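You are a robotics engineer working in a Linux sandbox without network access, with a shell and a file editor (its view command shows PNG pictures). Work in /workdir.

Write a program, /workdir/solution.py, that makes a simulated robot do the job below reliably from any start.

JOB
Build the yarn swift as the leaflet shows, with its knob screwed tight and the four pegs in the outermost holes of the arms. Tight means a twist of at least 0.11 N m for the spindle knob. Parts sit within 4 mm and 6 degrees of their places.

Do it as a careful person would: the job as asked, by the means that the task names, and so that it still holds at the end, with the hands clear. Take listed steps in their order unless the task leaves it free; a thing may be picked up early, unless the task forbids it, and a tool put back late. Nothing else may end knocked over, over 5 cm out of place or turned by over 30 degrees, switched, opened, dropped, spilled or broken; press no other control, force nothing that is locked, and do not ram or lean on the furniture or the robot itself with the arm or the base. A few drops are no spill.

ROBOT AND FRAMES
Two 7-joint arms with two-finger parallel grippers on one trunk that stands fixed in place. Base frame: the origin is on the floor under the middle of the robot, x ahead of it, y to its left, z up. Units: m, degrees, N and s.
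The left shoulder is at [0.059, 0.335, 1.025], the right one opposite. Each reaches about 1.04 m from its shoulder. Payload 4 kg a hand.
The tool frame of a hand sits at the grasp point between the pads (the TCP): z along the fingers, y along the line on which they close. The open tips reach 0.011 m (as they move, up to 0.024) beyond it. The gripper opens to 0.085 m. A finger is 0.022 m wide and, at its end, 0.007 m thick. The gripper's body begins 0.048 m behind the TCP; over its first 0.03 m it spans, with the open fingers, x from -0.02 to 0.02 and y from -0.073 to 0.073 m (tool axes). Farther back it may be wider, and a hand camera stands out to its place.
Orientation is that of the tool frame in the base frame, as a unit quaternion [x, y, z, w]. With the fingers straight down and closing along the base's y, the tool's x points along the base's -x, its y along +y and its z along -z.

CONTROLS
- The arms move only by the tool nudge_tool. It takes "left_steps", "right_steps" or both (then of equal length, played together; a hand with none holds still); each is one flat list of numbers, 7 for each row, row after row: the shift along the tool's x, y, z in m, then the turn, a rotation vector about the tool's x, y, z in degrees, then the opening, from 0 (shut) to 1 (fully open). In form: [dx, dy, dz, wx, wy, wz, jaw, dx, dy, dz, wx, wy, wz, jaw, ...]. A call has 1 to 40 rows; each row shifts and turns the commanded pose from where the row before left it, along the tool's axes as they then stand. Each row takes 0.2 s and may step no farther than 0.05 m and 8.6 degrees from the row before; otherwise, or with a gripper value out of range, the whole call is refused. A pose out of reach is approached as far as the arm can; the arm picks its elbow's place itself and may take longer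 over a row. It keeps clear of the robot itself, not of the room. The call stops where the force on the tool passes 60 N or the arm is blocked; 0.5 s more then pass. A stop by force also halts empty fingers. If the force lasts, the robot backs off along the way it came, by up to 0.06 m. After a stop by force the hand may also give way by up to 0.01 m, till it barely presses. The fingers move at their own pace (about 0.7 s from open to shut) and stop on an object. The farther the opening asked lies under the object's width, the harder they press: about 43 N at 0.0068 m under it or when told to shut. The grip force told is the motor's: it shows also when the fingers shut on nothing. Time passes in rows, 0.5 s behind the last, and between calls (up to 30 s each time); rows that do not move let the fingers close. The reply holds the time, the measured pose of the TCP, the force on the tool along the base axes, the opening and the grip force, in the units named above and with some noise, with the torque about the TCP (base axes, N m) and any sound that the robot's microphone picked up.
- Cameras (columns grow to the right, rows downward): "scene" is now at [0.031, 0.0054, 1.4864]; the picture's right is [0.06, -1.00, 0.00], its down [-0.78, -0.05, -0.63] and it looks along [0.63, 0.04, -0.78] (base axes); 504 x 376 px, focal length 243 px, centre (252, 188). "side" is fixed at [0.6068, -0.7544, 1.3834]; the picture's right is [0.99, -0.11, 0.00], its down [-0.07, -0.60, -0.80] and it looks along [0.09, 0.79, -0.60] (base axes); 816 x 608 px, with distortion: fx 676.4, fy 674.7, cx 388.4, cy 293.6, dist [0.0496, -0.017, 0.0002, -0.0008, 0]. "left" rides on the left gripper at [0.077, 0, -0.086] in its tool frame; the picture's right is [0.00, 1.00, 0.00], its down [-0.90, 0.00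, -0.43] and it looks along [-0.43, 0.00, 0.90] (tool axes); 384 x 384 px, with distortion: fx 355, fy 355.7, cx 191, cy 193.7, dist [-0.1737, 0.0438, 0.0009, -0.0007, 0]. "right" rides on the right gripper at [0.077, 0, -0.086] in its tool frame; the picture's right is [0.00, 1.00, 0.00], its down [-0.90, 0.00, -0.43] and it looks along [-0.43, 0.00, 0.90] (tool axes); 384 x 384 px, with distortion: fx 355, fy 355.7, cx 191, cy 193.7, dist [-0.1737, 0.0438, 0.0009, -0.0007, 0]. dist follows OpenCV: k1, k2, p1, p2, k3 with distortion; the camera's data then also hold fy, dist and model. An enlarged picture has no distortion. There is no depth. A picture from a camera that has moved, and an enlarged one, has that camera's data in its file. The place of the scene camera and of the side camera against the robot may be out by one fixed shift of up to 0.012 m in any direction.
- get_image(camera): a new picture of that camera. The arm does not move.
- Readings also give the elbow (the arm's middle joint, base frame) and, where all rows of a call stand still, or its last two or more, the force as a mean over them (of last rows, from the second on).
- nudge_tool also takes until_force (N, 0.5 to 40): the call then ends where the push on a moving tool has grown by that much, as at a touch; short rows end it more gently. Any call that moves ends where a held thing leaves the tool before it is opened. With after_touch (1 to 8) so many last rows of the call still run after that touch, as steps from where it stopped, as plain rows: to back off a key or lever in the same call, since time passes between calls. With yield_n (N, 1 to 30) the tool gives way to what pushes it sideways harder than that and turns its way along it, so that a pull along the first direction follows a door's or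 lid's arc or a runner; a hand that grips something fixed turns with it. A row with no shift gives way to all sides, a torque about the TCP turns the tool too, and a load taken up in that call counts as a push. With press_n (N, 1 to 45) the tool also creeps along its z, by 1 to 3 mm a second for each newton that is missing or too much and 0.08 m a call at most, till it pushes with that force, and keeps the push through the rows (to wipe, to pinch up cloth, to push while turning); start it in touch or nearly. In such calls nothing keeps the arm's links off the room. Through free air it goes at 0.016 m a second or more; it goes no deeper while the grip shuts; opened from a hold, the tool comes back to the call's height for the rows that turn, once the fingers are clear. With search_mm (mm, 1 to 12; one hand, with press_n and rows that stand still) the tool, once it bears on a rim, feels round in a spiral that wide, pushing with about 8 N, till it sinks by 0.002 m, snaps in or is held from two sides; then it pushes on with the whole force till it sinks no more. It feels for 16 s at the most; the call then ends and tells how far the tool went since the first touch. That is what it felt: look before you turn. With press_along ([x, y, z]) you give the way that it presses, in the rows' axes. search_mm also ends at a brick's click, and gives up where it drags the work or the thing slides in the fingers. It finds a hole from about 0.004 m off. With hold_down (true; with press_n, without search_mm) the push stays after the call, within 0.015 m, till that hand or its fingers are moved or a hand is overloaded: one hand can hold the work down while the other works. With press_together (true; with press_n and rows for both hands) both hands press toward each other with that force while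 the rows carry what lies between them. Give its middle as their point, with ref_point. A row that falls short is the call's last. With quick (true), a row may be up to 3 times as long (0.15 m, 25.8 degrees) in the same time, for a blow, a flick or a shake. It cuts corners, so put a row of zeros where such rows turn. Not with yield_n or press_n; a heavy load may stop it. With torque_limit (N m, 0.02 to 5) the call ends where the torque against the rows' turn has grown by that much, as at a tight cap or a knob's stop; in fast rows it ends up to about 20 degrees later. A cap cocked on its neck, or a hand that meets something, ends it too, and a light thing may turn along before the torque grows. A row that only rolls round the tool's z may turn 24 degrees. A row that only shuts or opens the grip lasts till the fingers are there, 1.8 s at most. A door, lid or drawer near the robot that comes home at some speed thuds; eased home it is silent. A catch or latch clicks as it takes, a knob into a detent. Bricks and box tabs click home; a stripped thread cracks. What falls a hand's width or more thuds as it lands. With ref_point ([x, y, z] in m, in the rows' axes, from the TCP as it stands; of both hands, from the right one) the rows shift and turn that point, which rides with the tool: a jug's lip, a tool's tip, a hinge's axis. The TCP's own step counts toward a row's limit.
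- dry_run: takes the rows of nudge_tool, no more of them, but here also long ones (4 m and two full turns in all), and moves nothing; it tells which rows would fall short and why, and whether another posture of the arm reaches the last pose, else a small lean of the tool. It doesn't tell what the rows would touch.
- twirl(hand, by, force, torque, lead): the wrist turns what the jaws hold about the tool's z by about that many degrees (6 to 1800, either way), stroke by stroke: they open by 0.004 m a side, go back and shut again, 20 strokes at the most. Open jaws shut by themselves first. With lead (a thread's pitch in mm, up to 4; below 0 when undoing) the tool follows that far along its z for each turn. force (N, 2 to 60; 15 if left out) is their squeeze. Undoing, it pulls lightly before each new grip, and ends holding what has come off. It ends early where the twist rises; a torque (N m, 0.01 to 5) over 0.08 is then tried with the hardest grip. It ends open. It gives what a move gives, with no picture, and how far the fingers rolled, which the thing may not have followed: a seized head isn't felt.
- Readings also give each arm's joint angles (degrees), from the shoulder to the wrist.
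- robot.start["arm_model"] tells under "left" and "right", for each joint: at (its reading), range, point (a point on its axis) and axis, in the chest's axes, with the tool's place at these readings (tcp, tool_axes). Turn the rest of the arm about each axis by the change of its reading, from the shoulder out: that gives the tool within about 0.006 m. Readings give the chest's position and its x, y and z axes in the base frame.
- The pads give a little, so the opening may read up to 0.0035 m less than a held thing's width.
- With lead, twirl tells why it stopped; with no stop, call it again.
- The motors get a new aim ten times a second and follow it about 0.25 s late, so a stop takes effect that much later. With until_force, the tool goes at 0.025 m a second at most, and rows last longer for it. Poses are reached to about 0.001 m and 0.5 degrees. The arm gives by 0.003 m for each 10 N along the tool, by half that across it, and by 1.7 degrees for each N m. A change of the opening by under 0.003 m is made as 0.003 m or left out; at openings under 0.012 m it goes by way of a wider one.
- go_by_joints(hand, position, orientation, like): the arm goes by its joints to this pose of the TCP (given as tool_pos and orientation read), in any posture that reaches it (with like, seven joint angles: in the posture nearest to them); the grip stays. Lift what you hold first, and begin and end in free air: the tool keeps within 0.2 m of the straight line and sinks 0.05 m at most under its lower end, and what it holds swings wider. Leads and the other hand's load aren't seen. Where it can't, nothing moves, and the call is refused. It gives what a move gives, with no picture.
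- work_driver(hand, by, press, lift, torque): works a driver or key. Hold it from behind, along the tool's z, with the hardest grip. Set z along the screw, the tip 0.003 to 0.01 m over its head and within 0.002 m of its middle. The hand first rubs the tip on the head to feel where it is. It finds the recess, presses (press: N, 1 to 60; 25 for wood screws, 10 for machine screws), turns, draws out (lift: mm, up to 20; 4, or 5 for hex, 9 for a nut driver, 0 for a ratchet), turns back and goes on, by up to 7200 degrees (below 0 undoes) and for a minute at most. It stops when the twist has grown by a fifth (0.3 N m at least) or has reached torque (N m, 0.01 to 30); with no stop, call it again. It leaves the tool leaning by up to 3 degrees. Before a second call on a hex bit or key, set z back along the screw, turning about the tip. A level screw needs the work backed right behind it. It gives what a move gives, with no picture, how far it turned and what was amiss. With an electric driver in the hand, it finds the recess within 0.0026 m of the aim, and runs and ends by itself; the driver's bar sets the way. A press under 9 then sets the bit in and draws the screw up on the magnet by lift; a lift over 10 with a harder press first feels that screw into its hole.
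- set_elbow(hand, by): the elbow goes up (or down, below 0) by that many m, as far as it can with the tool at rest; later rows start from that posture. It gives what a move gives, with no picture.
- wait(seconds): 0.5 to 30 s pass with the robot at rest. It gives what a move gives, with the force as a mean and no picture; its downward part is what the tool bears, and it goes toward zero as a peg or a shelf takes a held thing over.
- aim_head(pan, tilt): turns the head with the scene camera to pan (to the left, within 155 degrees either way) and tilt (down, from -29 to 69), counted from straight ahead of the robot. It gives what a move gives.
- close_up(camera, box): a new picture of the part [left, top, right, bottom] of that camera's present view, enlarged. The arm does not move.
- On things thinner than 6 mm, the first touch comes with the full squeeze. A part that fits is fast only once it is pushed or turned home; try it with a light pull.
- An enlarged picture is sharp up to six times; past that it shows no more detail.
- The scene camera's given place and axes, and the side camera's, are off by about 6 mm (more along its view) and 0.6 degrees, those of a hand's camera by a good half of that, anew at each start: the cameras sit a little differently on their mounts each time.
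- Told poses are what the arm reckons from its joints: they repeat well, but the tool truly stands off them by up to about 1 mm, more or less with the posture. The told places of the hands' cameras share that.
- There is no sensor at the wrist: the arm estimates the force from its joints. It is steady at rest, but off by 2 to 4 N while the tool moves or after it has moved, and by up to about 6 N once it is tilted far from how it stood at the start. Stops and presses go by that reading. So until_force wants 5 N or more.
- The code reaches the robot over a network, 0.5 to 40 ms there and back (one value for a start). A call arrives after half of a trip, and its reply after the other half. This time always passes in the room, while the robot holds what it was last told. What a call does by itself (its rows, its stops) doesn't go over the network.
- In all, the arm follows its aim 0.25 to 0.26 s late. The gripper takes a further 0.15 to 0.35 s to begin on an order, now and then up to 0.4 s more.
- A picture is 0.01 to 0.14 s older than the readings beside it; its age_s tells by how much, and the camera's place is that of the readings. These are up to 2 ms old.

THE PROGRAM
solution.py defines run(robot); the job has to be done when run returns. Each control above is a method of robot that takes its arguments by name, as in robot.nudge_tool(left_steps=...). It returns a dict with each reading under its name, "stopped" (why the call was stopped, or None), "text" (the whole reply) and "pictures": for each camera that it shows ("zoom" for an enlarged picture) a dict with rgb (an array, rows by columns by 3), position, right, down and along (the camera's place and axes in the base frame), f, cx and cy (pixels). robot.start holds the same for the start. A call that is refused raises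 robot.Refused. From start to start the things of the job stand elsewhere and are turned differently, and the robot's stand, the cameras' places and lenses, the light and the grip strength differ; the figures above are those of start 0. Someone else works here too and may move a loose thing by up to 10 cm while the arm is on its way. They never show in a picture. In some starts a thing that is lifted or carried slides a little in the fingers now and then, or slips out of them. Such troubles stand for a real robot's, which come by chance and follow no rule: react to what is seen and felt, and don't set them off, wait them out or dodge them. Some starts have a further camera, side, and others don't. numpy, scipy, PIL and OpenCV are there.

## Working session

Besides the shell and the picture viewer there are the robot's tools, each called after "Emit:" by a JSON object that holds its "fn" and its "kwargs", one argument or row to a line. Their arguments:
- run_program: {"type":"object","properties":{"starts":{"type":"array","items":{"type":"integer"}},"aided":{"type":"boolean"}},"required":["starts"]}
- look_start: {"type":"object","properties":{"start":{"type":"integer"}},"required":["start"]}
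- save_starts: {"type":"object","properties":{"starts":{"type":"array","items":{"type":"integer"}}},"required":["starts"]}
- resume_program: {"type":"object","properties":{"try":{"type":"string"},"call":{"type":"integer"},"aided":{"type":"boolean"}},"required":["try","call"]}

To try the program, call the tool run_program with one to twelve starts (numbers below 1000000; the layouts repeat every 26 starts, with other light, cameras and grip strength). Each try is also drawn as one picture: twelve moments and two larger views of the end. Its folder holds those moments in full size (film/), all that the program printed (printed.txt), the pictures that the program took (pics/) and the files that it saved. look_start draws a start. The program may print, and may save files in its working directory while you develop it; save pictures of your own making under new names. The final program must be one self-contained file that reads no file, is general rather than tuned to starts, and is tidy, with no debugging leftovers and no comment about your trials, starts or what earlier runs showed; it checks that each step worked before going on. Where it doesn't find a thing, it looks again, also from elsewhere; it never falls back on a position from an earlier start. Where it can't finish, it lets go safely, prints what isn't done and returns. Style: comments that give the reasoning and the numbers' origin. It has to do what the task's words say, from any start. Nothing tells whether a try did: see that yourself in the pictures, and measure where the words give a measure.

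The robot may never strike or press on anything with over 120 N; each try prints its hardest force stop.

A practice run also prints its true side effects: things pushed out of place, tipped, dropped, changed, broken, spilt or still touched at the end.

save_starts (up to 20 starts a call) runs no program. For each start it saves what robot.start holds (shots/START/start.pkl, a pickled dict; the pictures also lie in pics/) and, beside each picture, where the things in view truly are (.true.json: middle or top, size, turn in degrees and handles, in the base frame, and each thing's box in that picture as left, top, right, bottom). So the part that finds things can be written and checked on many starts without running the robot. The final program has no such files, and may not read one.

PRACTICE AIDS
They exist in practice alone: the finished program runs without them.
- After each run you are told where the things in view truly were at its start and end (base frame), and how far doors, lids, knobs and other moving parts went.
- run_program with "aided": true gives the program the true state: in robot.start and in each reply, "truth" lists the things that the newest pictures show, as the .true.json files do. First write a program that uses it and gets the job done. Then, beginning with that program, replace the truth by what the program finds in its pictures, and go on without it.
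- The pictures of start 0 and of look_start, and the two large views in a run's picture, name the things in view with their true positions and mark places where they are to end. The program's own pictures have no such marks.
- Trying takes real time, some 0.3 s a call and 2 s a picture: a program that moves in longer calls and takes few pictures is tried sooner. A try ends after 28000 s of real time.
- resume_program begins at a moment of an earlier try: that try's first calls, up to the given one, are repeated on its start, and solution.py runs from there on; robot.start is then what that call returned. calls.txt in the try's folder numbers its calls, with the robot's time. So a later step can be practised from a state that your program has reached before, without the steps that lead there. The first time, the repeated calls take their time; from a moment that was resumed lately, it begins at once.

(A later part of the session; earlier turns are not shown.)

```bash
cd /workdir; cat src/b_vision.py
```

```text
# ----------------------------------------------------------------------------------- vision

# Colours as (log G, log R/G, log B/G) less those of the table top in the same picture, which
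# takes out exposure and colour cast. They are medians over many pictures; second entries are the
# same surface in shade. Brightness scatters four to five times as much as hue.
COLOURS = [('table', (0, 0, 0)), ('table', (-0.45, 0, 0)),
           ('floor', (-0.45, 0.11, 0.03)),
           ('light wood', (-0.25, 0.17, -0.23)), ('light wood', (-0.55, 0.2, -0.28)),
           ('dark wood', (-1.0, 0.27, -0.14)), ('dark wood', (-1.45, 0.22, -0.08)),
           ('white', (0.15, -0.07, 0.13)), ('white', (-0.15, -0.07, 0.13)),
           ('purple', (-0.85, 0.39, 0.7)), ('purple', (-1.4, 0.33, 0.6)),
           ('board', (-0.85, -0.13, 0.21)),
           ('black', (-1.4, -0.07, 0.19))]
COLOUR_SCATTER = np.array([0.22, 0.045, 0.06])
NEAREST, LEAFLET = 0.49, 0.92    # how far ahead the table begins, and the leaflet's stand on it


class View:
    """An undistorted picture from a hand's camera, with that camera's place."""

    def __init__(self, picture, tool, mount, opening, held=None):
        self.rgb = picture['rgb'].astype(np.float32)
        self.focal = picture['f']
        self.centre = np.array([picture['cx'], picture['cy']]) - 0.5
        self.size = np.array(self.rgb.shape[1::-1])
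        self.tool, self.camera, self.opening, self.held = tool, tool * mount, opening, held
        self.labels = self.white = None
        self.screens = []    # further parts that are known to stand in the way of the eye

    def project(self, points):
        q = self.camera.inner(points)
        return self.focal * q[..., :2] / np.maximum(q[..., 2:], 1e-3) + self.centre

    def framed(self, points, margin=3):
        pixels = self.project(points)
        return ((pixels > margin) & (pixels < self.size - 1 - margin)).all(-1)

    def shows(self, part):
        return np.mean(self.framed(part.points) & ~self.hidden(part.points)) > 0.9

    def overlaps(self, part, other):
        """Whether the middle of part lies on other in this picture."""
        return norm(self.project(other.points) - self.project(part.pose.p)).min() < 6

    def hidden(self, points, by_held=True):
        """Which points lie behind the fingers, behind what they hold or behind a screen."""
        blocks = [(self.tool, low - 0.0005, high + 0.0005)
                  for low, high in finger_boxes(self.opening)]
        blocks += [(part.pose, -part.kind.half, part.kind.half) for part in self.screens]
        if self.held and by_held:
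            half = self.held.kind.half + 0.001
            blocks.append((self.tool * self.held.pose, -half, half))
        result = np.zeros(len(points), bool)
        for frame, low, high in blocks:
            eye = frame.inner(self.camera.p)
            sight = frame.inner(points) - eye + 1e-9
            a, b = (low - eye) / sight, (high - eye) / sight
            enters, leaves = np.minimum(a, b).max(1), np.maximum(a, b).min(1)
            result |= (enters < np.minimum(leaves, 1)) & (leaves > 0)
        return result

    def mask(self, colour):
        """The pixels that show the given colour; for None, those not covered by the fingers."""
        if self.labels is None:
            grid = np.indices(self.rgb.shape[:2]).reshape(2, -1).T[:, ::-1]
            rays = np.column_stack([(grid - self.centre) / self.focal, np.ones(len(grid))])
            free = ~self.hidden(self.camera.outer(rays)).reshape(self.rgb.shape[:2])
            self.free = cv2.erode(free.astype(np.uint8), np.ones((5, 5))) > 0
            red, green, blue = np.log(cv2.GaussianBlur(self.rgb, (0, 0), 0.7) + 4).transpose(2, 0, 1)
            tone = np.dstack([green, red - green, blue - green])
            if self.white is None:    # from high above, the table makes up most of the brighter half
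                self.white = np.median(tone[self.free & (green > np.median(green[self.free]))], 0)
            self.labels = np.argmin([norm((tone - self.white - c) / COLOUR_SCATTER) for _, c in COLOURS], 0)
        wanted = np.array([colour in (name, None) for name, _ in COLOURS])
        return (wanted[self.labels] & self.free).astype(np.float32)

    def coloured(self, part):
        """The share of a part's place in this picture that has its colour, but for 4 mm of blurred rim."""
        points = part.pose.outer(part.kind.body * (1 - 0.004 / part.kind.half).clip(0))
        points = points[self.framed(points) & ~self.hidden(points)]
        column, row = np.rint(self.project(points)).astype(int).T
        return self.mask(part.kind.colour)[row, column].sum() / max(len(points), 1)

    def from_above(self, image, plane, pitch, shape):
        """Resamples an image of this view onto a grid that starts at the origin of plane."""
        local = self.camera.inverse() * plane
        lens = np.array([[self.focal, 0, self.centre[0]], [0, self.focal, self.centre[1]], Z])
        warp = lens @ np.column_stack([local.R[:, :2] * pitch, local.p])
        return cv2.warpPerspective(image, warp, shape, flags=cv2.INTER_LINEAR | cv2.WARP_INVERSE_MAP)

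    def across(self, edges, span):
        """Edge strength along each sample's normal, in half pixels from -span to span."""
        pixels = self.project(edges[:, :3])
        along = unit(self.project(edges[:, :3] + 1e-4 * edges[:, 3:6]) - pixels)
        normal = along[:, ::-1] * [1, -1]
        steps = np.arange(-span - 1, span + 1.1, 0.5)
        profile = 0
        for aside in (-1.5, 0, 1.5):
            q = np.float32((pixels + aside * along)[:, None] + steps[:, None] * normal[:, None])
            profile += cv2.remap(self.rgb, q[..., 0], q[..., 1], cv2.INTER_CUBIC,
                                 borderMode=cv2.BORDER_REPLICATE) / 3
        change = profile[:, 4:] - profile[:, :-4]
        level = (profile[:, 4:] + profile[:, :-4]).mean(2) / 2
        side = edges[:, 7:]
        strength = np.where(side == 0, norm(change) / np.sqrt(3), change.mean(2) * side).clip(0)
        return pixels, normal, strength, strength / (level + 20)


def fit(views, model, scatter, usable):
    """Fits a model's edges to pictures.

    model(x, view) gives the edge samples for the parameters x, which are expected within about
    scatter of zero; usable(points, view) tells which samples are in sight. Returns x and the
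    support: the share of samples that end on a clear edge.
    """
    scatter = np.array(scatter, float)
    random = np.random.default_rng(0)
    u = np.zeros(len(scatter))    # x in units of scatter
    for search in (1.0, 0.25, 0, 0):
        samples, slopes, slack = [], [], []
        for view in views:
            edges = model(u * scatter, view)
            keep = (edges[:, 6] > 0) & view.framed(edges[:, :3]) & usable(edges[:, :3], view)
            if keep.any():
                pixels, normal, *_ = view.across(edges[keep], 0)
                moved = [view.project(model(u * scatter + step, view)[keep, :3]) - pixels
                         for step in 0.01 * np.diag(scatter)]
                # A sample that jumps has changed over from one edge to another, and tells nothing.
                slopes.append(100 * ((np.array(moved) * normal).sum(2) * (norm(moved) < 1)).T)
                samples.append((view, edges[keep]))
                # Rims are polygons and corners a little rounded: 0.25 mm of slack, or a pixel.
                slack.append(np.maximum(1, 0.00025 * view.focal / norm(edges[keep, :3] - view.camera.p)))
        if sum(map(len, slack)) < 16:
            return u * scatter, 0.0
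        slopes, slack = np.vstack(slopes), np.concatenate(slack)
        sway = np.percentile(norm(slopes), 80)
        span = int(np.clip(3 * search * sway, 3 * slack.max() + 1, 80))
        strength, contrast = map(np.vstack, zip(*[v.across(e, span)[2:] for v, e in samples]))
        step = best_step(contrast, slopes, u, search, sway, random) if search else 0 * u
        offsets, clear = nearest_edges(strength, contrast, slopes @ step, slack)
        for _ in range(6):    # least squares in which stray edges lose their weight
            weight = clear * (2 / slack / (1 + (1.5 * (offsets - slopes @ step) / slack) ** 2)) ** 2
            step = np.linalg.solve(slopes.T * weight @ slopes + np.eye(len(u)),
                                   slopes.T @ (weight * offsets) - u)
        u = u + step
    return u * scatter, np.mean((abs(offsets - slopes @ step) < slack) & (clear > 0.25))


def best_step(contrast, slopes, u, search, sway, random):
    """A random search, from coarse to fine, for the step that puts most samples on edges."""
    count, width = contrast.shape
    best = np.zeros((1, len(u)))
    for spread in search * 1.3 * 0.45 ** np.arange(5):
        score = cv2.GaussianBlur(np.float32(contrast.clip(0, 0.25)), (0, 1),
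                                 max(1.5, 0.3 * spread * sway))
        score = np.pad(score / (score.max() + 1e-6), ((0, 0), (1, 1)))
        tries = best[random.integers(len(best), size=1200)]
        tries = np.vstack([best, tries + spread * random.standard_normal(tries.shape)])
        columns = np.rint(2 * tries @ slopes.T + (width + 1) / 2).astype(int).clip(0, width + 1)
        merit = score[np.arange(count), columns].mean(1) - 0.004 * ((u + tries) ** 2).sum(1)
        best = tries[np.argsort(-merit)[:20]]
    return best[0]


def nearest_edges(strength, contrast, expected, slack):
    """For each sample, where the strong edge next to its expected offset lies, and how clear."""
    rows, last = np.arange(len(strength)), strength.shape[1] - 1
    offsets = (np.arange(last + 1) - last / 2) / 2
    peaks = np.zeros_like(strength)
    peaks[:, 1:-1] = strength[:, 1:-1] * (strength[:, 1:-1] >= np.maximum(strength[:, :-2], strength[:, 2:]))
    near = np.exp(-0.5 * ((offsets - expected[:, None]) / (1.5 * slack[:, None])) ** 2)
    at = (peaks * near).argmax(1).clip(1, last - 1)
    a, b, c = (strength[rows, at + i] for i in (-1, 0, 1))
    fraction = ((c - a) / np.maximum(2 * b - a - c, 1e-6)).clip(-1, 1) / 4
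    return offsets[at] + fraction, (contrast[rows, at] / 0.15).clip(0, 1) ** 2


def fit_part(views, part, shift, tilt, frame=np.eye(3), pivot=None, held=False):
    """A part's pose made exact. It may have been out by shift along the axes of frame, and by tilt
    round them at the pivot. A held part's pose is in the tool frame."""
    def pose(x):
        about = part.pose.p if pivot is None else pivot
        return part.pose.turned(turn(frame @ x[3:]), about).shifted(frame @ x[:3])

    def model(x, view):
        place = view.tool * pose(x) if held else pose(x)
        return placed(part.kind.edges(place.inner(view.camera.p)), place)

    scatter = np.concatenate([np.ones(3) * shift, np.ones(3) * tilt])
    x, support = fit(views, model, scatter, lambda points, view: ~view.hidden(points, not held))
    return Part(part.kind, pose(x), support)


def refit(views, part, shift=0.003):
    """Fits a part that is at rest, and keeps a bar that lies flat so."""
    tilt = 0.01 if isinstance(part.kind, Bar) and part.tilt < 0.1 else 2
    return fit_part(views, part, shift, [tilt, tilt, 1.5])


def settle(views, part):
    """Fits a part that may have been dropped or pushed about: it may lean on something, lie on its
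    side or on its head, or lie higher than the table, which is nearer along the line of sight."""
    kind, over = part.kind, Pose(0 * Z, turn(180 * X))
    best = refit(views, part, 0.004)
    if best.trust < 0.75 or part.tilt > 45:
        postures = [part.pose.R]
        if kind is PEG and part.tilt > 45:
            postures.append(part.pose.R @ over.R)
        elif kind in (SPACER, WASHER, KNOB):
            postures += [turn(tilt * way) for tilt, count in ((20, 6), (50, 12), (90, 12))
                         for way in spokes(count)]
        sight = between(Z, unit(views[0].camera.p - part.pose.p))
        for axes in postures:
            rough = fit_part(views, Part(kind, Pose(part.pose.p, axes)), [0.004, 0.004, 0.015], 6, sight)
            best = max(best, rough, key=lambda found: found.trust + 0.05 * (found.tilt < 6))
        sunk = max(TABLE - best.points[:, 2].min(), 0)    # depth is what one picture tells worst
        best.pose = best.pose.shifted(sight[:, 2] * sunk / sight[2, 2])
    axis = best.pose.R[:, 2]
    if kind is KNOB and best.tilt < 45:
        upper_end = Pose(best.pose.p + np.sign(axis[2]) * kind.half[2] * axis, best.pose.R)
        if (fit_part(views, Part(Mouth, upper_end), 0.001, 0.01).trust > 0.5) == (axis[2] > 0):
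            best.pose = best.pose * over
    # Where both ends are alike, the top is the one that the hand can raise: the upper or the nearer.
    elif kind in (SPACER, WASHER) and axis @ (Z - 0.3 * X) < 0:
        best.pose = best.pose * over
    return best


def fit_mount(views):
    """Where the camera truly sits on the hand, from how the finger pads look to it.

    It may be some 3 mm and 0.3 degrees off its stated place, and each opening 0.2 mm off its reading.
    """
    def mount(x):
        return Pose(CAMERA.p + x[:3], turn(x[3:6]) @ CAMERA.R)

    def model(x, view):
        pads = pad_edges(view.opening + x[6 + views.index(view)])
        return placed(pads, view.camera * mount(x).inverse())

    x, support = fit(views, model, [0.003] * 3 + [0.3] * 3 + [0.0002] * len(views),
                     lambda points, view: True)
    return mount(x), support


def patches(view, colour, heights, length, width, yaws, known=()):
    """Centres and yaws of footprints of one size that have this colour at all the heights, apart from
    where the known bars are."""
    pitch = min(0.003, width / 8)
    count = int(0.66 / pitch)
    inner = (round(length / pitch) | 1, round(width / pitch) | 1)
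    outer = (inner[0] + 6, inner[1] + 6)
    share = np.prod(inner) / np.prod(outer)
    image = np.dstack([view.mask(colour), view.mask(None)])
    for bar in known:
        corners = view.project(bar.pose.outer(lattice(-bar.kind.half, bar.kind.half, 1)))
        cv2.fillConvexPoly(image, cv2.convexHull(np.int32(corners.round())), (0, 1))
    found = []
    for yaw in yaws:
        plane = Pose(view.camera.p * (X + Y), turn(yaw * Z)) * Pose(-pitch * count / 2 * (X + Y))
        plan = np.min([view.from_above(image, plane.shifted(h * Z), pitch, (count, count))
                       for h in heights], 0)
        inside, whole = cv2.blur(plan, inner), cv2.blur(plan, outer)
        around = (whole[..., 0] - share * inside[..., 0]) / (1 - share)
        # Filled with the colour and with little of it around; what is out of sight counts half.
        score = (inside[..., 0] + (1 - inside[..., 1]) / 2 - around) * (inside[..., 1] > 0.6)
        rows, columns = np.nonzero((score > 0.5) & (score >= cv2.dilate(score, np.ones((7, 7)))))
        found += [(score[r, c], plane.outer([c * pitch, r * pitch, 0]), yaw)
                  for r, c in zip(rows, columns)]
    kept = []
    for _, centre, yaw in sorted(found, key=lambda f: -f[0]):
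        room = np.array([length, width]) * 0.75
        if not any((abs(Pose(c, turn(y * Z)).inner(centre)[:2]) < room).all() for c, y in kept):
            kept.append((centre, yaw))
    return kept


def find_bars(view, choices, enlarge):
    """The bars whose laps a view from high above shows. Which of the choices (kind, roll) each one is
    shows only in an enlarged picture: the feet differ by the spindle's tip, the arms by their laps."""
    model = choices[0][0]
    found = []
    for centre, yaw in patches(view, model.colour, (TABLE + 0.008, TABLE + model.height),
                               model.length, model.width, range(0, 180, 3)):
        guess = Pose(centre + (TABLE + 0.004 + model.height / 2) * Z, turn(yaw * Z))
        marks = guess.outer([-0.04 * X, 0.04 * X, SPINDLE * Z * (model is FOOT)])
        if not view.framed(marks, 20).all():
            continue
        lap = enlarge(marks)
        fits = [refit([view, lap], Part(kind, guess * Pose(0 * Z, turn(roll * X))), 0.004)
                for kind, roll in choices]
        if model is FOOT:
            tip = fit_part([lap], Part(Tip, fits[0].pose * Pose(SPINDLE * Z)), 0.0025, 0.01)
            bar = fits[0] if tip.trust > 0.5 else fits[1]
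        else:
            bar = max(fits, key=lambda bar: refit([lap], bar, 0.001).trust)
        found.append(bar if bar.trust > 0.6 else settle([view, lap], bar))
    return found


def spot_rounds(view, kind, known):
    """Rough guesses at the turned parts of one kind that a view from high above shows."""
    # Pegs stand in their rack, washers lie on posts, the others on a board or on the table.
    bottom = TABLE + (0.022 if kind is PEG else 0.014 if kind is WASHER else 0.003)
    side = 0.85 * kind.width    # a square of about the circle's area
    bars = [part for part in known if isinstance(part.kind, Bar) and part.kind.colour == kind.colour]
    spots = patches(view, kind.colour, (bottom + 0.003, bottom + kind.height - 0.003), side, side, [0], bars)
    poses = [Pose(centre + (bottom + kind.height / 2) * Z) for centre, _ in spots]
    if kind is PEG:    # only a peg looks quite different when it has fallen over
        lying = patches(view, kind.colour, [TABLE + 0.011], kind.height, kind.width, range(0, 180, 6))
        poses += [Pose(centre + (TABLE + 0.011) * Z, turn(yaw * Z) @ turn(90 * Y)) for centre, yaw in lying]
    # The leaflet's pictures pass for any part but a peg.
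    return [Part(kind, pose) for pose in poses
            if NEAREST < pose.p[0] and (pose.p[0] < LEAFLET - 0.04 or kind is PEG)]
```

```bash
cd /workdir; cat src/e_handler.py
```

```text
# --------------------------------------------------------------------------------- handling

def grips(kind, leans, aheads, toes, cost=0):
    """Tool poses in a part's frame, each with its cost, earlier entries preferred. They are given by the
    lean of the fingers against the part's axis, how far its middle is ahead of the TCP, and how far the
    fingertips stay over its underside."""
    found = []
    for (i, lean), (j, ahead), (k, toe) in itertools.product(*map(enumerate, (leans, aheads, toes))):
        axes = tool_axes(0, lean)
        height = toe - kind.half[2] - lowest(Pose(0 * Z, axes), finger_boxes(kind.width)[::3])
        found.append((cost + 0.5 * i + 0.5 * j + 1.5 * k, Pose([-ahead, 0, height], axes)))
    return found


def grips_all_round(kind, depths):
    """The same from every side of a short turned part, with its middle so deep between the fingers.
    One that has rolled up against something has only its two ends free."""
    sides = [tool_axes(0, lean) for lean in range(-165, 181, 15)]
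    ends = [turn(roll * X) @ tool_axes(0, 90) for roll in (90, -90) if kind is not WASHER]
    return [(3 + 1.5 * k, Pose((depth - reach(kind.width)) * axes[:, 2], axes))
            for axes in sides + ends for k, depth in enumerate(depths)]


# With a lean near 25 the camera looks straight down on the part's hole, and the spindle can rise
# in front of the gripper's body. Bars are held as near to their lap as the crossing bar allows,
# since 0.5 N m turns them between the pads.
UPRIGHT_GRIPS = {FOOT: grips(FOOT, (25, 15, 33), (0.055,), (0.008,)),
                 CROSS: grips(CROSS, (22, 14), (0.043, 0.06), (0.004, 0.012)),
                 ARM: grips(ARM, (22, 14), (0.04, 0.055), (0.003, 0.008)),
                 SPACER: grips(SPACER, (30, 22, 38), (0.006,), (0.012,)),
                 WASHER: grips(WASHER, (30, 20, 12), (0.005,), (-0.003, 0.001)),
                 KNOB: grips(KNOB, (22, 30, 10, 40), (0.006,), (0.008,)),
                 PEG: grips(PEG, (22, 28, 34), (0.006,), (0.043,))}
# On a part that has fallen over, the hand leans by 50 degrees, which just keeps the wrist off the table.
RAISING_GRIPS = {SPACER: grips(SPACER, (-40,), (-0.012,), (0.004,), cost=3),
                 WASHER: grips(WASHER, (-25,), (-0.005,), (-0.003,), cost=3),
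                 KNOB: grips(KNOB, (-40,), (-0.012,), (0.003,), cost=3),
                 PEG: grips(PEG, (-40,), (-0.0175,), (0.035, 0.02), cost=3)}
# Such a grip hides the spindle from the camera, so a part is first stood up; but a peg cannot stand.
GRIPS = {**UPRIGHT_GRIPS, PEG: UPRIGHT_GRIPS[PEG] + RAISING_GRIPS[PEG]}
# Grips that only serve to bring a part out into the open, or to lay it another way.
MOVING_GRIPS = {FOOT: grips(FOOT, (20, 5), (0.09, -0.06, 0.122), (0.008,), cost=3),
                CROSS: grips(CROSS, (20, 5), (0.0, -0.05, 0.1, -0.1, 0.122), (0.004, 0.012), cost=3),
                ARM: grips(ARM, (20, 5), (0.0, -0.05, 0.11, -0.11, 0.145, 0.162), (0.003, 0.008), cost=3),
                SPACER: grips_all_round(SPACER, (0.009, 0.004)),
                WASHER: grips_all_round(WASHER, (0.008, 0.002))
                + grips(WASHER, (40,), (0.0,), (0.001,), cost=3),
                KNOB: grips_all_round(KNOB, (0.008, 0.004)),
                PEG: grips(PEG, (90, 70, 110, 125), (0.02,), (0.02, 0.045), cost=6)
                + grips(PEG, (-90, -70, -110, -125), (-0.02,), (0.02, 0.045), cost=6)}
ALL_GRIPS = {kind: UPRIGHT_GRIPS[kind] + RAISING_GRIPS.get(kind, []) + MOVING_GRIPS[kind] for kind in KIT}
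# For turning a built-in arm, between the knob and the outermost peg.
STEERING_GRIPS = grips(ARM, (10, 22, 0), (0.08, -0.08, 0.095, -0.095), (0.003,))
# For sliding the swift by the end of a foot, between two arms.
SLIDING_GRIPS = grips(FOOT, (25, 35, 12), (0.115,), (0.006,))
# For turning the knob: the fingers upright, their tips 8 mm over its underside.
TWISTING_GRIPS = grips(KNOB, (0,), (0.0,), (0.008,))
STUCK = 0.04    # a part as near as this to its seat has got stuck on its way there


def symmetries(part):
    """A part's pose in all turns about its own axis that the fingers can use, one with its y axis level."""
    axis, pose = part.pose.R[:, 2], part.pose
    if isinstance(part.kind, Round):
        tilt = np.degrees(np.arccos(axis[2].clip(-1, 1)))
        pose = Pose(pose.p, turn(bearing(axis + 1e-6 * X) * Z) @ turn(tilt * Y))
    step = 15 if isinstance(part.kind, Round) else 180
    return [pose * Pose(0 * Z, turn(angle * Z)) for angle in range(0, 360, step)]


def takings(part, choices, hands, things):
    """Those grips that a hand can reach and has room for, as (cost, hand, tool pose, opening). The wider
    the fingers can open and the more room they leave, the better."""
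    near = things[norm(things - part.pose.p) < 0.3]
    floor = min(part.points[:, 2].min(), TABLE + BOARD)
    poses = [pose * Pose(0 * Z, turn(180 * part.flipped * X)) for pose in symmetries(part)]
    found = []
    for (cost, grip), pose, hand in itertools.product(choices, poses, hands):
        tool, girth = pose * grip, Part(part.kind, grip.inverse()).girth
        if hand.strain(tool) < np.inf and lowest(tool, gripper_boxes(girth)) > floor + 0.0005:
            rooms = {opening: clearance(tool, gripper_boxes(girth, opening), near)
                     for opening in girth + np.array([0.02, 0.013, 0.007])}
            costs = [(3 * max(1 - room / 0.008, 0) + 0.6 * narrow, opening)
                     for narrow, (opening, room) in enumerate(rooms.items()) if room > 0.001]
            if costs:
                found.append((cost + hand.strain(tool) + min(costs)[0], hand, tool, min(costs)[1]))
    return found


def placings(held, seat):
    """The tool poses that put a held part on its seat."""
    pose = held.pose
    if isinstance(held.kind, Round):    # its other two axes are taken to be square to the tool's
        axis = pose.R[:, 2]
        ahead = unit(np.cross(Y if held.girth == held.kind.width else X, axis))
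        pose = Pose(pose.p, np.column_stack([ahead, np.cross(axis, ahead), axis]))
    return [turned * pose.inverse() for turned in symmetries(Part(held.kind, seat))]


def best_placing(hand, held, seat, things):
    """The easiest of them that leaves the hand room to let go, if any. The last 4 mm a part may drop.
    On a peg, the fingers had better close along its seat's y axis, or they hide the arm from the camera."""
    def cost(tool):
        return hand.strain(tool) + 1.5 * (held.kind is PEG) * abs(tool.R[:, 1] @ seat.R[:, 0])

    gripper = gripper_boxes(held.girth, held.girth + LET_GO)
    for tool in sorted(placings(held, seat), key=cost):
        over = tool.shifted(0.004 * Z)
        if (cost(tool) < np.inf and lowest(over, gripper) > TABLE
                and clearance(over, gripper, things) > 0.0005):
            return tool
    return None


def approach(hand, seat):
    """The one of them that the hand is turned to."""
    return max(placings(hand.held, seat), key=lambda tool: np.trace(tool.R.T @ hand.aim.R))


class Handler:
    """Finds loose parts, picks them up and puts them down."""

    def __init__(self, robot):
        self.hands = [Hand(robot, 'left'), Hand(robot, 'right')]
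        self.table = Table()
        self.errands = 0    # how often a hand has set out for a part since one last got hold of it
        self.remedies = itertools.cycle([self.move_neighbour, self.push, self.slide_away])

    def get_ready(self):
        for hand in self.hands:
            hand.swing(Pose([0.62, hand.side * 0.3, TABLE + 0.26], tool_axes(0, 25)), ELBOW_UP)
        for hand in self.hands:
            for aside in (0, -0.15, 0.1):    # another background helps where the pads don't stand out
                hand.move(hand.home.shifted(aside * hand.side * Y))
                if hand.calibrate():
                    break
        self.survey([(0.64, y) for y in (0.38, 0.12, -0.1, -0.36)])
        self.table.note_rack()

    def travel(self, hand, goal, goes=12):
        """Up, across and down again, 15 mm clear of everything but no higher: a part that slips out
        should not fall far. Where something is in the way down, the hand stays over it."""
        def clear(tool, margin):
            bodies = [(tool, gripper)] + ([(tool * hand.held.pose, load)] if hand.held else [])
            return all(min(clearance(*body, things), lowest(*body) - TABLE) > margin for body in bodies)

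        def level_way(height):
            a, b = (Pose([*pose.p[:2], height], pose.R) for pose in (hand.aim, goal))
            count = int(norm(a.p - b.p) / 0.02 + norm(turn_vector(a.R.T @ b.R)) / 8) + 2
            return [blend(a, b, share) for share in np.linspace(0, 1, count)]

        things = self.table.obstacles()
        gripper = gripper_boxes(hand.opening)
        if hand.held:
            kind = hand.held.kind
            load = np.array([[-kind.half - kind.tenon * Z, kind.half]])
        while not clear(goal, 0.008):
            goal = goal.shifted(0.005 * Z)
        try:
            # What could roll off the table stays low for as long as the way is free.
            if hand.held and isinstance(kind, Round) and goal.p[2] > hand.aim.p[2] + 0.03:
                free = list(itertools.takewhile(lambda tool: clear(tool, 0.015), level_way(hand.aim.p[2])))
                if len(free) > 3:
                    hand.move(free[-2], step=0.02)
            low, high = sorted((hand.aim, goal), key=lambda pose: pose.p[2])
            least = high.p[2]    # or, far out, as high as the arm can go there
            while least > low.p[2] and hand.stretch(Pose([*low.p[:2], least], low.R)) == np.inf:
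                least = max(least - 0.01, low.p[2])
            for height in least + np.arange(0, 0.2, 0.01):
                a, *_, b = way = level_way(height)
                if all(clear(tool, 0.015) for tool in way):
                    break
            if not hand.exact:
                hand.move(a)
                hand.swing(a, hand.joints)
            # A pause at each corner, as the arm follows 0.25 s late. Parts are carried at 0.1 m/s.
            hand.move(a, a, b, b, goal, step=0.02 if hand.held else 0.035)
        except FellShort:    # the arm works its way round a joint's end a little at a time
            if not goes:
                raise
            if goes == 4 and not hand.held and hand.aim.p[2] > TABLE + 0.2:    # or starts afresh
                hand.swing(hand.home, ELBOW_UP)
            self.travel(hand, goal, goes - 1)
        # A steep lean can flip the wrist over, which leaves it little room to roll. High up, it is put right.
        if hand.joints[5] < 0 and not hand.held and hand.aim.p[2] > hand.home.p[2] - 0.005:
            hand.swing(hand.aim, ELBOW_UP)

    def make_way(self, hand=None):
        """Gets the other hands out of this one's way."""
        for other in self.hands:
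            if other is not hand and norm(other.aim.p - other.home.p) > 0.01:
                self.travel(other, other.home)

    def hand_for(self, spot):
        hand = self.hands[0] if spot[1] > MIDDLE[1] + 0.07 else self.hands[1]
        self.make_way(hand)
        return hand

    def overlook(self, spot):
        """Looks straight down on a spot from 0.4 m, which takes in 0.24 m all round."""
        hand = self.hand_for(spot)
        self.travel(hand, Pose([np.clip(spot[0] - 0.034, 0.55, 0.68), spot[1], TABLE + 0.29], hand.home.R))
        hand.grip(WIDEST)
        return hand, hand.look()

    def survey(self, spots, sought=None):
        for spot in spots:
            hand, view = self.overlook(spot)
            self.table.take_stock(view, hand.look, sought)
            hand.white = view.white

    def locate(self, kind, flipped, choice):
        """A loose part of the given kind, freshly seen from above. Near ones come first, so that the
        hand, which leans back, has nothing behind it."""
        def known(trust):
            parts = sorted((part for part in self.table.loose if part.kind is kind and part.trust > trust
                            and part.flipped == flipped), key=lambda part: part.pose.p[0])
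            return parts and parts[choice % len(parts)]

        for x, ys in ((0, ()), (0.66, (0.36, 0.12, -0.1, -0.33)), (0.58, (-0.5, -0.22, 0.02, 0.25, 0.52))):
            self.survey([(x, y) for y in ys], kind)
            if part := known(0.5) or known(0):
                # A bar's notch shows best from a little to its side.
                side = part.pose.R[:, 1] * np.sign((MIDDLE - 0.1 * X - part.pose.p) @ part.pose.R[:, 1])
                self.survey([part.pose.p + 0.09 * side * isinstance(kind, Bar)], kind)
            if part := known(0.5):
                return part
        if part := known(0.2):    # it has shown from elsewhere, if not from right above
            return part
        if self.table.arms:    # it may have rolled under one
            self.turn_arms(45)
        raise Lost('it is nowhere to be seen')

    def plan(self, part, seat, takings, things):
        """The best of the takings after which the part can be put on its seat: the hand, its poses for taking
        and for placing the part, and its opening."""
        near, options = things[norm(things - seat.p) < 0.3], []
        for cost, hand, tool, opening in takings:
            if place := best_placing(hand, Part(part.kind, tool.inverse() * part.pose), seat, near):
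                options.append((cost + hand.strain(place), hand, tool, place, opening))
        for _, hand, tool, place, opening in sorted(options, key=lambda option: option[0])[:30]:
            self.make_way(hand)
            if hand.can_reach(tool.shifted(0.08 * Z), tool, tool.shifted(0.08 * Z),
                              place.shifted(0.04 * Z), place):
                return hand, tool, place, opening
        return None

    def descend(self, hand, tool):
        """Lowers the empty fingers to a pose. What they meet counts as in the way from then on; if that
        is at the very end, as on the edge of a board, they may still get at the part."""
        if hand.feel(tool):
            return
        self.table.felt += [Part(UNSEEN, hand.pose * Pose([0, s * (hand.opening + UNSEEN.width) / 2,
                                                           reach(hand.opening)])) for s in (1, -1)]
        if hand.pose.p[2] - tool.p[2] > BOARD:
            raise Trouble('the fingers met something on their way down')
        hand.rise(0.001)

    def straddle(self, part, seat, choices, things=None):
        """Brings open fingers round a part. Returns the hand, the part as last seen and the hand's pose at
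        the seat, or None if no grip fits among the things.

        Someone may move the part while the hand is on its way. So it is looked at from the side, from
        just above, and once more between the open fingers, and has to be found in the same place.
        """
        def look():
            view = hand.look(part.points)
            view.screens = screens
            return view

        def look_again(*earlier):
            view = look()
            if not earlier and np.mean(view.hidden(part.points)) > 0.5:    # the grip will tell
                return part
            found = refit([view, *earlier], part, [0.003, 0.003, 0.005]) if earlier else part
            again = fit_part([view], found, [0.002, 0.002, 0.0005], 0.5)
            if again.trust < 0.5 or norm(again.pose.p - found.pose.p) > 0.003:
                raise Trouble('it is no longer where it was')
            return found.levelled()

        def above(by):
            """Straight over the grip, with the fingertips that far over the part."""
            return tool.shifted((part.points[:, 2].max() + by - lowest(tool, finger_boxes(0.03))) * Z)

        things = self.table.obstacles(but=[part]) if things is None else things
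        screens = [other for other in self.table.built if other.pose.p[2] > part.pose.p[2] + 0.005]
        if not (plan := self.plan(part, seat, takings(part, choices, self.hands, things), things)):
            return None
        hand, tool, *_ = plan
        side = unit(tool.R[:, 1] * (X + Y))
        self.travel(hand, above(0.04).shifted(0.04 * side * np.sign((hand.shoulder - tool.p) @ side)))
        first = look()
        self.travel(hand, above(0.02))
        found = look_again(first)
        if part in self.table.loose:
            part.pose = found.pose
        part = found
        if not (plan := self.plan(part, seat, takings(part, choices, [hand], things), things)):
            return None
        _, tool, place, opening = plan
        hand.grip(opening)
        self.travel(hand, above(0.02))
        self.descend(hand, tool)
        look_again()
        return hand, part, place

    def pick(self, part, seat, choices):
        """Takes a loose part and carries it over its seat. Returns the hand, or None if no grip fits."""
        if not (ready := self.straddle(part, seat, choices)):
            return None
        hand, found, place = ready
        held = hand.pose.inverse() * found.pose
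        held = Part(part.kind, held.shifted(-held.p[1] * Y))    # the pads will centre it
        hand.clamp(held.girth)
        hand.held, self.errands = held, 0
        self.table.loose.remove(part)
        if norm(part.pose.p - seat.p) < STUCK:
            hand.back_out()
        hand.rise(0.04)
        hand.check_hold()
        self.travel(hand, place.shifted(0.03 * Z))
        return hand

    def put_down(self, hand, seat):
        """Sets the part that a hand holds over its seat on the table, and lets go."""
        hand.check_hold(insist=False)
        tool = approach(hand, seat)
        hand.move(tool.shifted(0.015 * Z))
        hand.feel(tool.shifted(-0.001 * Z), step=0.003)
        part = Part(hand.held.kind, hand.pose * hand.held.pose).levelled()
        self.table.loose.append(part)
        hand.let_go(hand.held.girth)
        return part

    def free_seats(self, part):
        """Poses in the open, 60 mm apart, where a part can rest with room for the fingers. Near ones and
        the handier ways of lying come first."""
        kind, upright = part.kind, turn(180 * part.flipped * X)
        lying = [turn(yaw * Z) @ turn(-90 * Y) for yaw in (0, 45, -45, 90, -90)]    # the top toward the robot
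        rests = {PEG: [*lying, upright], KNOB: [upright, *lying, part.pose.R], SPACER: [upright, *lying],
                 WASHER: [upright, part.pose.R]}.get(kind, [upright, turn(90 * Z) @ upright])
        seats = []
        for rank, axes in enumerate(rests):
            body = kind.body @ axes.T
            corner = abs(body).max(0) * (X + Y) + [0.015, 0.015, 0]
            spots = self.table.free_spots(lattice(-corner, corner, 0.01), 0.1, but=[part])
            for arm in self.table.arms:    # the arms have to stay free to turn
                spots = spots[norm((spots - arm.pose.p)[:, :2]) > SWEEP + 0.01]
            while len(spots):
                seats.append((norm(spots[0] - part.pose.p) + 0.04 * rank,
                              Pose(spots[0] - body[:, 2].min() * Z, axes)))
                spots = spots[norm(spots - spots[0]) > 0.06]
        return [seat for _, seat in sorted(seats, key=lambda option: option[0])]

    def asides(self, part):
        """The free seats for a loose part. A bar is long for them, and may also just be shifted."""
        shifts = self.table.ways_out(part) if isinstance(part.kind, Bar) else []
        return [part.pose.shifted(shift) for shift in shifts] + self.free_seats(part)

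    def stopover(self, part, seat):
        """A free seat that some grip can take a part to: best one from which it can go on to its own,
        else one from which it can be stood up, else one that at least has it out in the open."""
        kind, things = part.kind, self.table.obstacles(but=[part])
        if not (here := takings(part, ALL_GRIPS[kind], self.hands, things)):
            return None
        seats = self.asides(part)
        for choices, aside in itertools.product((GRIPS[kind], RAISING_GRIPS.get(kind, [])), seats):
            moved = Part(kind, aside)
            if ((onward := takings(moved, choices, self.hands, things))
                    and self.plan(part, aside, here, things) and self.plan(moved, seat, onward, things)):
                return aside
        return next((aside for aside in sorted(seats, key=lambda aside: norm(aside.p - MIDDLE))
                     if norm(aside.p - part.pose.p) > 0.05 and self.plan(part, aside, here, things)), None)

    def set_aside(self, part, aside):
        """Moves a loose part to a free seat, and returns it as it lies then."""
        hand = self.pick(part, aside, ALL_GRIPS[part.kind])
        return self.put_down(hand, aside) if hand else part

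    def fetch(self, part, seat):
        """Brings a part over its seat, by way of a free spot if no one grip will do."""
        kind = part.kind
        self.errands += 1
        if self.errands % 4 == 0:    # after three in vain, something has to change
            self.make_room(part)
            raise Trouble('the fingers cannot get hold of it')
        for _ in range(4):
            if hand := self.pick(part, seat, GRIPS[kind]):
                return hand
            if not (aside := self.stopover(part, seat)):
                self.make_room(part)
                raise Trouble('the fingers had no room to grip it')
            part = self.set_aside(part, aside)
        raise Trouble('it cannot be brought to its place')

    def turn_arms(self, angle):
        """Turns the swift's arms, which spin freely, by up to a right angle. Once there are pegs, it leads
        one of those round, since a finger that meets an arm can jolt them out. The handle that passes
        nearest to the robot comes first."""
        table, hub = self.table, self.table.built[0].pose.p
        pegs = sorted(table.pegs, key=lambda peg: peg.pose.turned(turn(angle / 2 * Z), hub).p[0])
        for handle in pegs or sorted(table.arms, key=lambda arm: abs(wrap(arm.yaw + angle / 2, 180))):
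            end = handle.pose.turned(turn(angle * Z), hub)
            ready = (self.straddle(handle, end, UPRIGHT_GRIPS[PEG], table.obstacles(but=table.built)) if pegs
                     else self.straddle(handle, handle.pose, STEERING_GRIPS))
            if ready:
                hand, found, place = ready
                hand.clamp(handle.kind.width)
                twist = turn_vector(place.R @ hand.aim.R.T)[2] if pegs else angle
                centre = hub if pegs else found.pose.p
                way = []
                for share in np.linspace(0, 1, int(abs(angle) / 1.5) + 2):
                    shift = found.pose.turned(turn(share * angle * Z), centre).p - found.pose.p
                    way.append(hand.aim.turned(turn(share * twist * Z), found.pose.p).shifted(shift))
                table.move_swift(0 * Z, angle, LOWER_ARM)
                hand.move(*way)
                hand.let_go(handle.kind.width)
                return
        raise Trouble('the fingers have no room to turn the arms')

    def slide_swift(self, shift):
        """Slides the swift over the table by the end of a foot, with the arms standing between the feet."""
        table = self.table
        if table.arms and abs(skew := wrap(table.skew, 90)) > 10:
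            self.turn_arms(-skew)
        passing = [table.obstacles(but=table.built) - share * shift for share in (0.5, 1)]
        for foot in table.feet:
            things = np.vstack([table.obstacles(but=[foot]), *passing])
            if ready := self.straddle(foot, foot.pose, SLIDING_GRIPS, things):
                hand = ready[0]
                hand.clamp(FOOT.width, FOOT.width - 0.002)    # the lightest grip
                table.move_swift(shift)
                hand.move(hand.aim.shifted(shift), step=0.004)
                hand.let_go(FOOT.width)
                return
        raise Trouble('the fingers have no room to slide the swift')

    def slide_away(self, part):
        """Slides the swift's feet away from a part that lies among them, if they can go anywhere."""
        built = self.table.built
        if built and norm(part.pose.p - built[0].pose.p) < SWEEP + 0.06:
            if norm(shift := self.table.better_site(part)) > 0.01:
                self.slide_swift(shift)
                return True
        return False

    def push(self, part):
        """Pushes a part a little way into the open with the shut fingertips, if they find room behind it."""
        table, points, gripper = self.table, part.points, gripper_boxes(0)
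        if part.tilt < 6 and part.kind in (PEG, WASHER) and part.pose.p[2] > TABLE + 2 * BOARD:
            return False    # it sits in the rack or on its post, and would take the board along
        things, hand = table.obstacles(but=[part]), self.hand_for(part.pose.p)
        # The fingertips pass just over the boards, unless the part lies higher or is too flat for that.
        level = np.clip(TABLE + BOARD + 0.002, points[:, 2].min() + 0.0015, points[:, 2].max() - 0.004)
        tools = [Pose(part.pose.p - reach(0) * axes[:, 2], axes) for lean in (10, 25, 40)
                 for axes in (tool_axes(azimuth, lean) for azimuth in range(-90, 91, 15))]
        tools = sorted((tool.shifted((level - lowest(tool, gripper)) * Z) for tool in tools), key=hand.strain)
        for shift, tool in itertools.product(table.ways_out(part), tools):
            way = unit(shift)
            begin = tool.shifted((((points - part.pose.p) @ way).min() - 0.02) * way)
            end = begin.shifted(shift + 0.008 * way)
            if (hand.strain(begin) + hand.strain(end) < np.inf and clearance(begin, gripper, points) > 0.003
                    and all(clearance(blend(begin, end, share), gripper, things) > 0.003
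                            for share in (0, 0.25, 0.5, 0.75, 1))
                    and hand.can_reach(begin.shifted(0.08 * Z), begin, end)):
                hand.grip(0)
                self.travel(hand, begin.shifted(0.05 * Z))
                self.descend(hand, begin)
                hand.feel(hand.aim.shifted(end.p - begin.p))
                hand.move(hand.aim.shifted(-0.005 * way))
                hand.rise(0.05)
                part.pose, table.felt = part.pose.shifted(shift), []
                return True
        return False

    def move_neighbour(self, part):
        """Moves away a loose part that lies closer to this one than a finger needs, if there is one."""
        for other in sorted(self.table.loose, key=part.gap):
            if other is not part and part.gap(other) < 0.025:
                things = self.table.obstacles(but=[other])
                here = takings(other, ALL_GRIPS[other.kind], self.hands, things)
                for aside in self.asides(other):
                    if part.gap(Part(other.kind, aside)) > 0.03 and self.plan(other, aside, here, things):
                        self.set_aside(other, aside)
                        return True
                if self.push(other):
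                    return True
        return False

    def make_room(self, part):
        """Turns the swift's arms away from over a part; if they are away, moves what is next to it, the part
        itself or the swift. These remedies take turns, in case one is of no use."""
        if arms := self.table.arms:
            way, gap = part.pose.p - arms[0].pose.p, 180 / len(arms)
            angle = wrap(bearing(way) + gap / 2 - arms[0].yaw, gap)
            if norm(way[:2]) < SWEEP + 0.06 and abs(angle) > 8:
                self.turn_arms(angle)
                return
        any(remedy(part) for remedy in itertools.islice(self.remedies, 3))

    def free_hands(self):
        """After trouble: what a hand still holds goes to a free spot, and the hands go up."""
        for hand in self.hands:
            if hand.held:
                things = self.table.obstacles()
                for seat in self.free_seats(Part(hand.held.kind, hand.pose * hand.held.pose)):
                    place = best_placing(hand, hand.held, seat, things)
                    if place and hand.can_reach(hand.aim.shifted(0.08 * Z), place.shifted(0.08 * Z), place):
                        self.travel(hand, place.shifted(0.03 * Z))
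                        self.put_down(hand, seat)
                        break
                else:
                    raise Trouble('there is no room to put it down')
            elif hand.jaw * WIDEST < hand.opening - 0.001:    # it is squeezing something
                hand.grip(hand.opening + LET_GO)
            if hand.aim.p[2] < TABLE + 0.2:
                self.travel(hand, Pose([*hand.aim.p[:2], TABLE + 0.2], hand.aim.R))
```

```bash
cd /workdir; dev/build.sh dev/dbg.py; cat dev/u1.py; cat src/c_hand.py
```

```text
import sys; sys.path.insert(0,'/workdir/dev')
from sol import *
import pickle
np.set_printoptions(precision=2,suppress=True,linewidth=170)
def load(d): return pickle.load(open(f'/workdir/runs/{d}/log.pkl','rb'))
def view_at(log,c,mount=None):
    n,kw,r=log[c]; h=kw['camera']; p=dict(r['pictures']['zoom']); p['rgb']=cv2.imdecode(p['rgb'],1)
    k=c
    while h+'_tool_pos' not in log[k][2]: k-=1
    q=log[k][2]; pose=Pose(q[h+'_tool_pos'],Rotation.from_quat(q[h+'_orientation']).as_matrix())
    return View(p,pose,mount or CAMERA,q[h+'_opening'])
if __name__=='__main__':
    log=load('020_start0')
    print(log[0][2]['arm_model']['left']['range'], log[0][2]['arm_model']['right']['range'])
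    # pad/finger brightness across full pictures
    for d in('020_start0','020_start6'):
        log=load(d); out=[]
        for c,(n,kw,r) in enumerate(log):
            if n=='close_up' and kw['box']==[0,0,384,384] and kw['camera']=='right':
                v=view_at(log,c); v.mask(None); r_,g,b=np.log(v.rgb+4).transpose(2,0,1); t=np.dstack([g,r_-g,b-g])
                out.append((c,round(float(v.camera.p[2]),2),np.median(t[v.free&(g>np.median(g[v.free]))],0)))
        for o in out[::3]: print(*o,end=' | ')
        print()
    log=load('020_start0'); print([l for l in open('/workdir/runs/020_start0/detail.txt') if 'mount' in l])
def truth(log,c,name):
    t=log[c][2]['truth']; t=t['things'] if isinstance(t,dict) else t
    return [(x['centre'],x['yaw'],x['tilt']) for x in t if name in x['name']]


# ------------------------------------------------------------------------------------ hands

ELBOW_UP = (0, 20, 0, 100, 0, 35, 0)    # joint angles that leave room to both sides of the working pose


class Hand:
    """One arm: its readings, its aim, its camera and what it holds.

    The arm rounds its aim to whole millimetres and half degrees, and rows to 0.1 mm and 0.1
    degrees. So the aim is kept track of here, row by row, and moves end on the millimetre grid.
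    """

    def __init__(self, robot, name):
        self.robot, self.name = robot, name
        self.side = 1 if name == 'left' else -1
        chest = Pose(robot.start['chest position'], np.transpose(robot.start['chest axes']))
        model = robot.start['arm_model'][name]
        shoulder, elbow, wrist = np.array(model['point'])[[1, 3, 5]]
        self.shoulder = chest.outer(shoulder)
        self.upper, self.lower = norm(elbow - shoulder), norm(wrist - elbow)
        self.wrist = -norm(model['tcp'] - wrist) * Z
        self.home = Pose([0.58, self.side * 0.4, TABLE + 0.29], tool_axes(0, 25))
        self.lens = robot.start['pictures'][name]
        self.mount, self.white, self.held, self.jaw = CAMERA, None, None, 1.0
        self.exact = False    # whether the aim is known exactly; a stop blurs it by about 0.1 degrees
        self.read(robot.start)

    def read(self, reply):
        """Takes in a reply. After a stop the arm's aim is the pose that it has reached."""
        def reading(key):
            return np.array(reply[f'{self.name}_{key}'])

        self.pose = Pose(reading('tool_pos'), Rotation.from_quat(reading('orientation')).as_matrix())
        self.opening, self.joints = float(reading('opening')), reading('joint angles')
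        self.stopped = reply.get('stopped')
        self.aim = self.pose
        if self.held and self.opening < self.held.girth - 0.004:
            self.held = None
            raise Trouble('it slipped out of the fingers')

    def call(self, control, **arguments):
        try:
            return getattr(self.robot, control)(**arguments)
        except self.robot.Refused as refusal:
            raise Trouble(f'{control} was refused: {refusal}') from None

    def swing(self, goal, like):
        """Goes to a pose by the joints, which also sets the aim exactly. If the arm won't, rows still do."""
        goal = Pose(goal.p.round(3), goal.R)
        try:
            reply = self.call('go_by_joints', hand=self.name, position=goal.p.tolist(),
                              orientation=Rotation.from_matrix(goal.R).as_quat().tolist(),
                              like=[float(angle) for angle in like])
        except Trouble:
            return
        self.read(reply)
        if self.stopped:
            raise Trouble(self.stopped)
        self.aim, self.exact = goal, True

    def rows(self, way, step, most_turn):
        """The rows that lead through some poses, each with the aim after it."""
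        rows, aim = [], self.aim
        for goal in way:
            begin, goal = aim, Pose(goal.p.round(3), goal.R)
            angle = norm(turn_vector(begin.R.T @ goal.R))
            count = int(max(norm(goal.p - begin.p) / step, angle / most_turn)) + 1
            for i in range(count):
                change = aim.inverse() * blend(begin, goal, (i + 1) / count)
                shift, roll = change.p.round(4), turn_vector(change.R).round(1)
                aim = aim * Pose(shift, turn(roll))
                rows.append(([*shift, *roll, self.jaw], aim))
        return rows

    def steps(self, rows):
        return {f'{self.name}_steps': [float(value) for row, _ in rows for value in row]}

    def move(self, *way, step=0.035, **options):
        """Goes through some poses and comes to rest. With options, tells whether nothing stopped it."""
        rows, begin = self.rows([*way, way[-1], way[-1]], step, 7), self.aim.p
        for first in range(0, len(rows), 40):
            batch = rows[first:first + 40]
            self.exact, exact = False, self.exact
            self.read(self.call('nudge_tool', **self.steps(batch), **options))
            if self.stopped and options:
                return False
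            if self.stopped:
                raise Trouble(self.stopped)
            miss = self.pose.inverse() * batch[-1][1]
            if norm(miss.p) > 0.008 or norm(turn_vector(miss.R)) > 4:
                raise FellShort(f'the {self.name} hand fell short of its aim')
            self.aim = batch[-1][1]
            self.exact = exact and norm(self.aim.p - begin) < 0.1    # 0.3 degrees of doubt make 0.5 mm
        return True

    def feel(self, goal, step=0.004):
        """Moves till it is there or touches something. The force reading is out by up to 4 N."""
        return self.move(goal, step=step, until_force=6)

    def search(self):
        """Feels round under a light push till what is held sinks, and follows it till it bears again."""
        self.exact = False
        self.read(self.call('nudge_tool', **self.steps([([0] * 7, self.aim)] * 2), press_n=4, search_mm=2,
                            press_along=(-Z @ self.pose.R).tolist()))

    def rise(self, by):
        self.move(self.aim.shifted(by * Z), step=0.02)

    def back_out(self):
        """Lifts a part off the swift slowly: an arm that rocks back with a jerk throws its pegs out."""
        self.move(self.aim.shifted(0.02 * Z), step=0.002)

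    def grip(self, opening):
        self.jaw = min(opening / WIDEST, 1.0)
        aim = self.aim
        self.read(self.call('nudge_tool', **self.steps([([0] * 6 + [self.jaw], aim)])))
        if self.stopped:
            self.exact = False
        else:
            self.aim = aim

    def clamp(self, girth, opening=0.0):
        self.grip(opening)
        if abs(self.opening - girth) > 0.003:
            raise Trouble('the fingers did not close on it')

    def let_go(self, girth):
        self.held = None
        self.grip(girth + LET_GO)
        self.rise(0.05)

    def twirl(self, **options):
        self.held, self.exact = None, False
        self.read(self.call('twirl', hand=self.name, **options))
        self.jaw = min(self.opening / WIDEST, 1.0)

    def stretch(self, tool):
        """The share of the arm's length that the air just over a pose takes; infinite if it is out of reach.
        The wrist bends by 117 degrees at most, and the elbow's 145 keep it 0.25 m from the shoulder."""
        span = tool.outer(self.wrist) + 0.04 * Z - self.shoulder
        share = norm(span) / (self.upper + self.lower)
        if share > 0.98 or norm(span[:2]) < 0.27:
            return np.inf
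        sag = np.arccos((span @ span + self.lower ** 2 - self.upper ** 2) / (2 * norm(span) * self.lower))
        forearm = np.cos(sag) * unit(span) + np.sin(sag) * unit(np.cross(span, np.cross(span, Z)))
        return share if forearm @ tool.R[:, 2] > np.cos(np.radians(112)) else np.inf

    def strain(self, tool):
        """How awkward a pose is: 0 when easy, infinite when it won't do. The wrist rolls by 175 degrees, part
        of which the arm's own turn uses up. With one finger much lower than the other, the hand cannot come
        straight down on a part. Within 0.18 m of the other hand's home, it would meet that hand."""
        azimuth, slope = abs(bearing(np.cross(Z, tool.R[:, 1]))), abs(tool.R[2, 1])
        across = -min(self.side * tool.p[1], self.side * tool.outer(self.wrist)[1])
        if azimuth > 100 or slope > 0.55 or across > abs(self.home.p[1]) - 0.18:
            return np.inf
        return 30 * max(self.stretch(tool) - 0.9, 0) + azimuth / 90 + 12 * slope

    def can_reach(self, *way):
        reply = self.call('dry_run', **self.steps(self.rows(way, 1.0, 120)))
        return 'every row is in reach' in reply['text']

    def picture(self, box):
        picture = self.call('close_up', camera=self.name, box=[int(v) for v in box])['pictures']['zoom']
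        return View(picture, self.pose, self.mount, self.opening, self.held)

    def look(self, points=None, margin=0.012):
        """A view of everything, or enlarged round some points. Past six times it gains nothing."""
        full = len(self.lens['rgb'])
        if points is None:
            return self.picture([0, 0, full, full])
        q = (self.pose * self.mount).inner(points).reshape(-1, 3)
        flat = (q[:, :2] / q[:, 2:].clip(0.01)).clip(-0.7, 0.7)
        pixels = self.lens['f'] * flat * (1 + self.lens['dist'][0] * norm(flat)[:, None] ** 2)
        pixels = (pixels + [self.lens['cx'], self.lens['cy']]).clip(0, full)
        size = np.ptp(pixels, axis=0).max() + 2 * margin * self.lens['f'] / q[:, 2].mean()
        size = int(np.clip(size, full / 6, full))
        left, top = ((pixels.min(0) + pixels.max(0) - size) / 2).clip(0, full - size).astype(int)
        return self.picture([left, top, left + size, top + size])

    def calibrate(self):
        """Finds the camera's true place on the hand from the pads at two openings."""
        self.mount, views = CAMERA, []
        for opening in (0.05, 0.02):
            self.grip(opening)
            views.append(self.picture(np.array([1, 2, 5, 6]) * len(self.lens['rgb']) / 6))
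        self.grip(WIDEST)
        self.mount, support = fit_mount(views)
        return support > 0.7

    def check_hold(self, *earlier, insist=True):
        """Measures how the held part lies in the fingers. The pads leave it free only to slide
        between them and to turn about the line on which they close. Returns the view."""
        def fitted(views, slack, pitch):
            return fit_part(views, self.held, np.array([2, 0.3, 2]) * slack / 1000,
                            [0.3, pitch * slack, 0.3], pivot=0 * Z, held=True)

        view = self.look(self.pose.outer(self.held.points), 0.008)
        pitch = 1.5 if self.held.kind is WASHER else 4    # a washer's pitch hardly shows from above
        best = Part(self.held.kind, self.held.pose, 0.0)
        for views, slack in (([view, *earlier], 1), ([view], 1), ([view], 3)):
            if (held := fitted(views, slack, pitch)).trust > best.trust + 0.1:
                best = held
            if best.trust > 0.6:
                break
        # From its side, a peg's pitch is measured up to 3 degrees wrong, enough to wedge it in its hole.
        # Unless it has clearly turned, it is taken to lie as it was gripped.
        axis = self.held.pose.R[:, 2]
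        side_on = best.kind is PEG and abs(axis @ CAMERA.R[:, 2]) < 0.7
        if side_on and norm(turn_vector(between(axis, best.pose.R[:, 2]))) < 4.5:
            if (held := fitted([view], 1, 0.01)).trust > best.trust - 0.15:
                best = held
        # In front of wood of its own colour, a foot shows only about half of its edges.
        if best.trust > (0.45 if insist else 0.6):
            self.held = best
        elif insist:
            raise Trouble('it does not lie in the fingers as it should')
        return view
```

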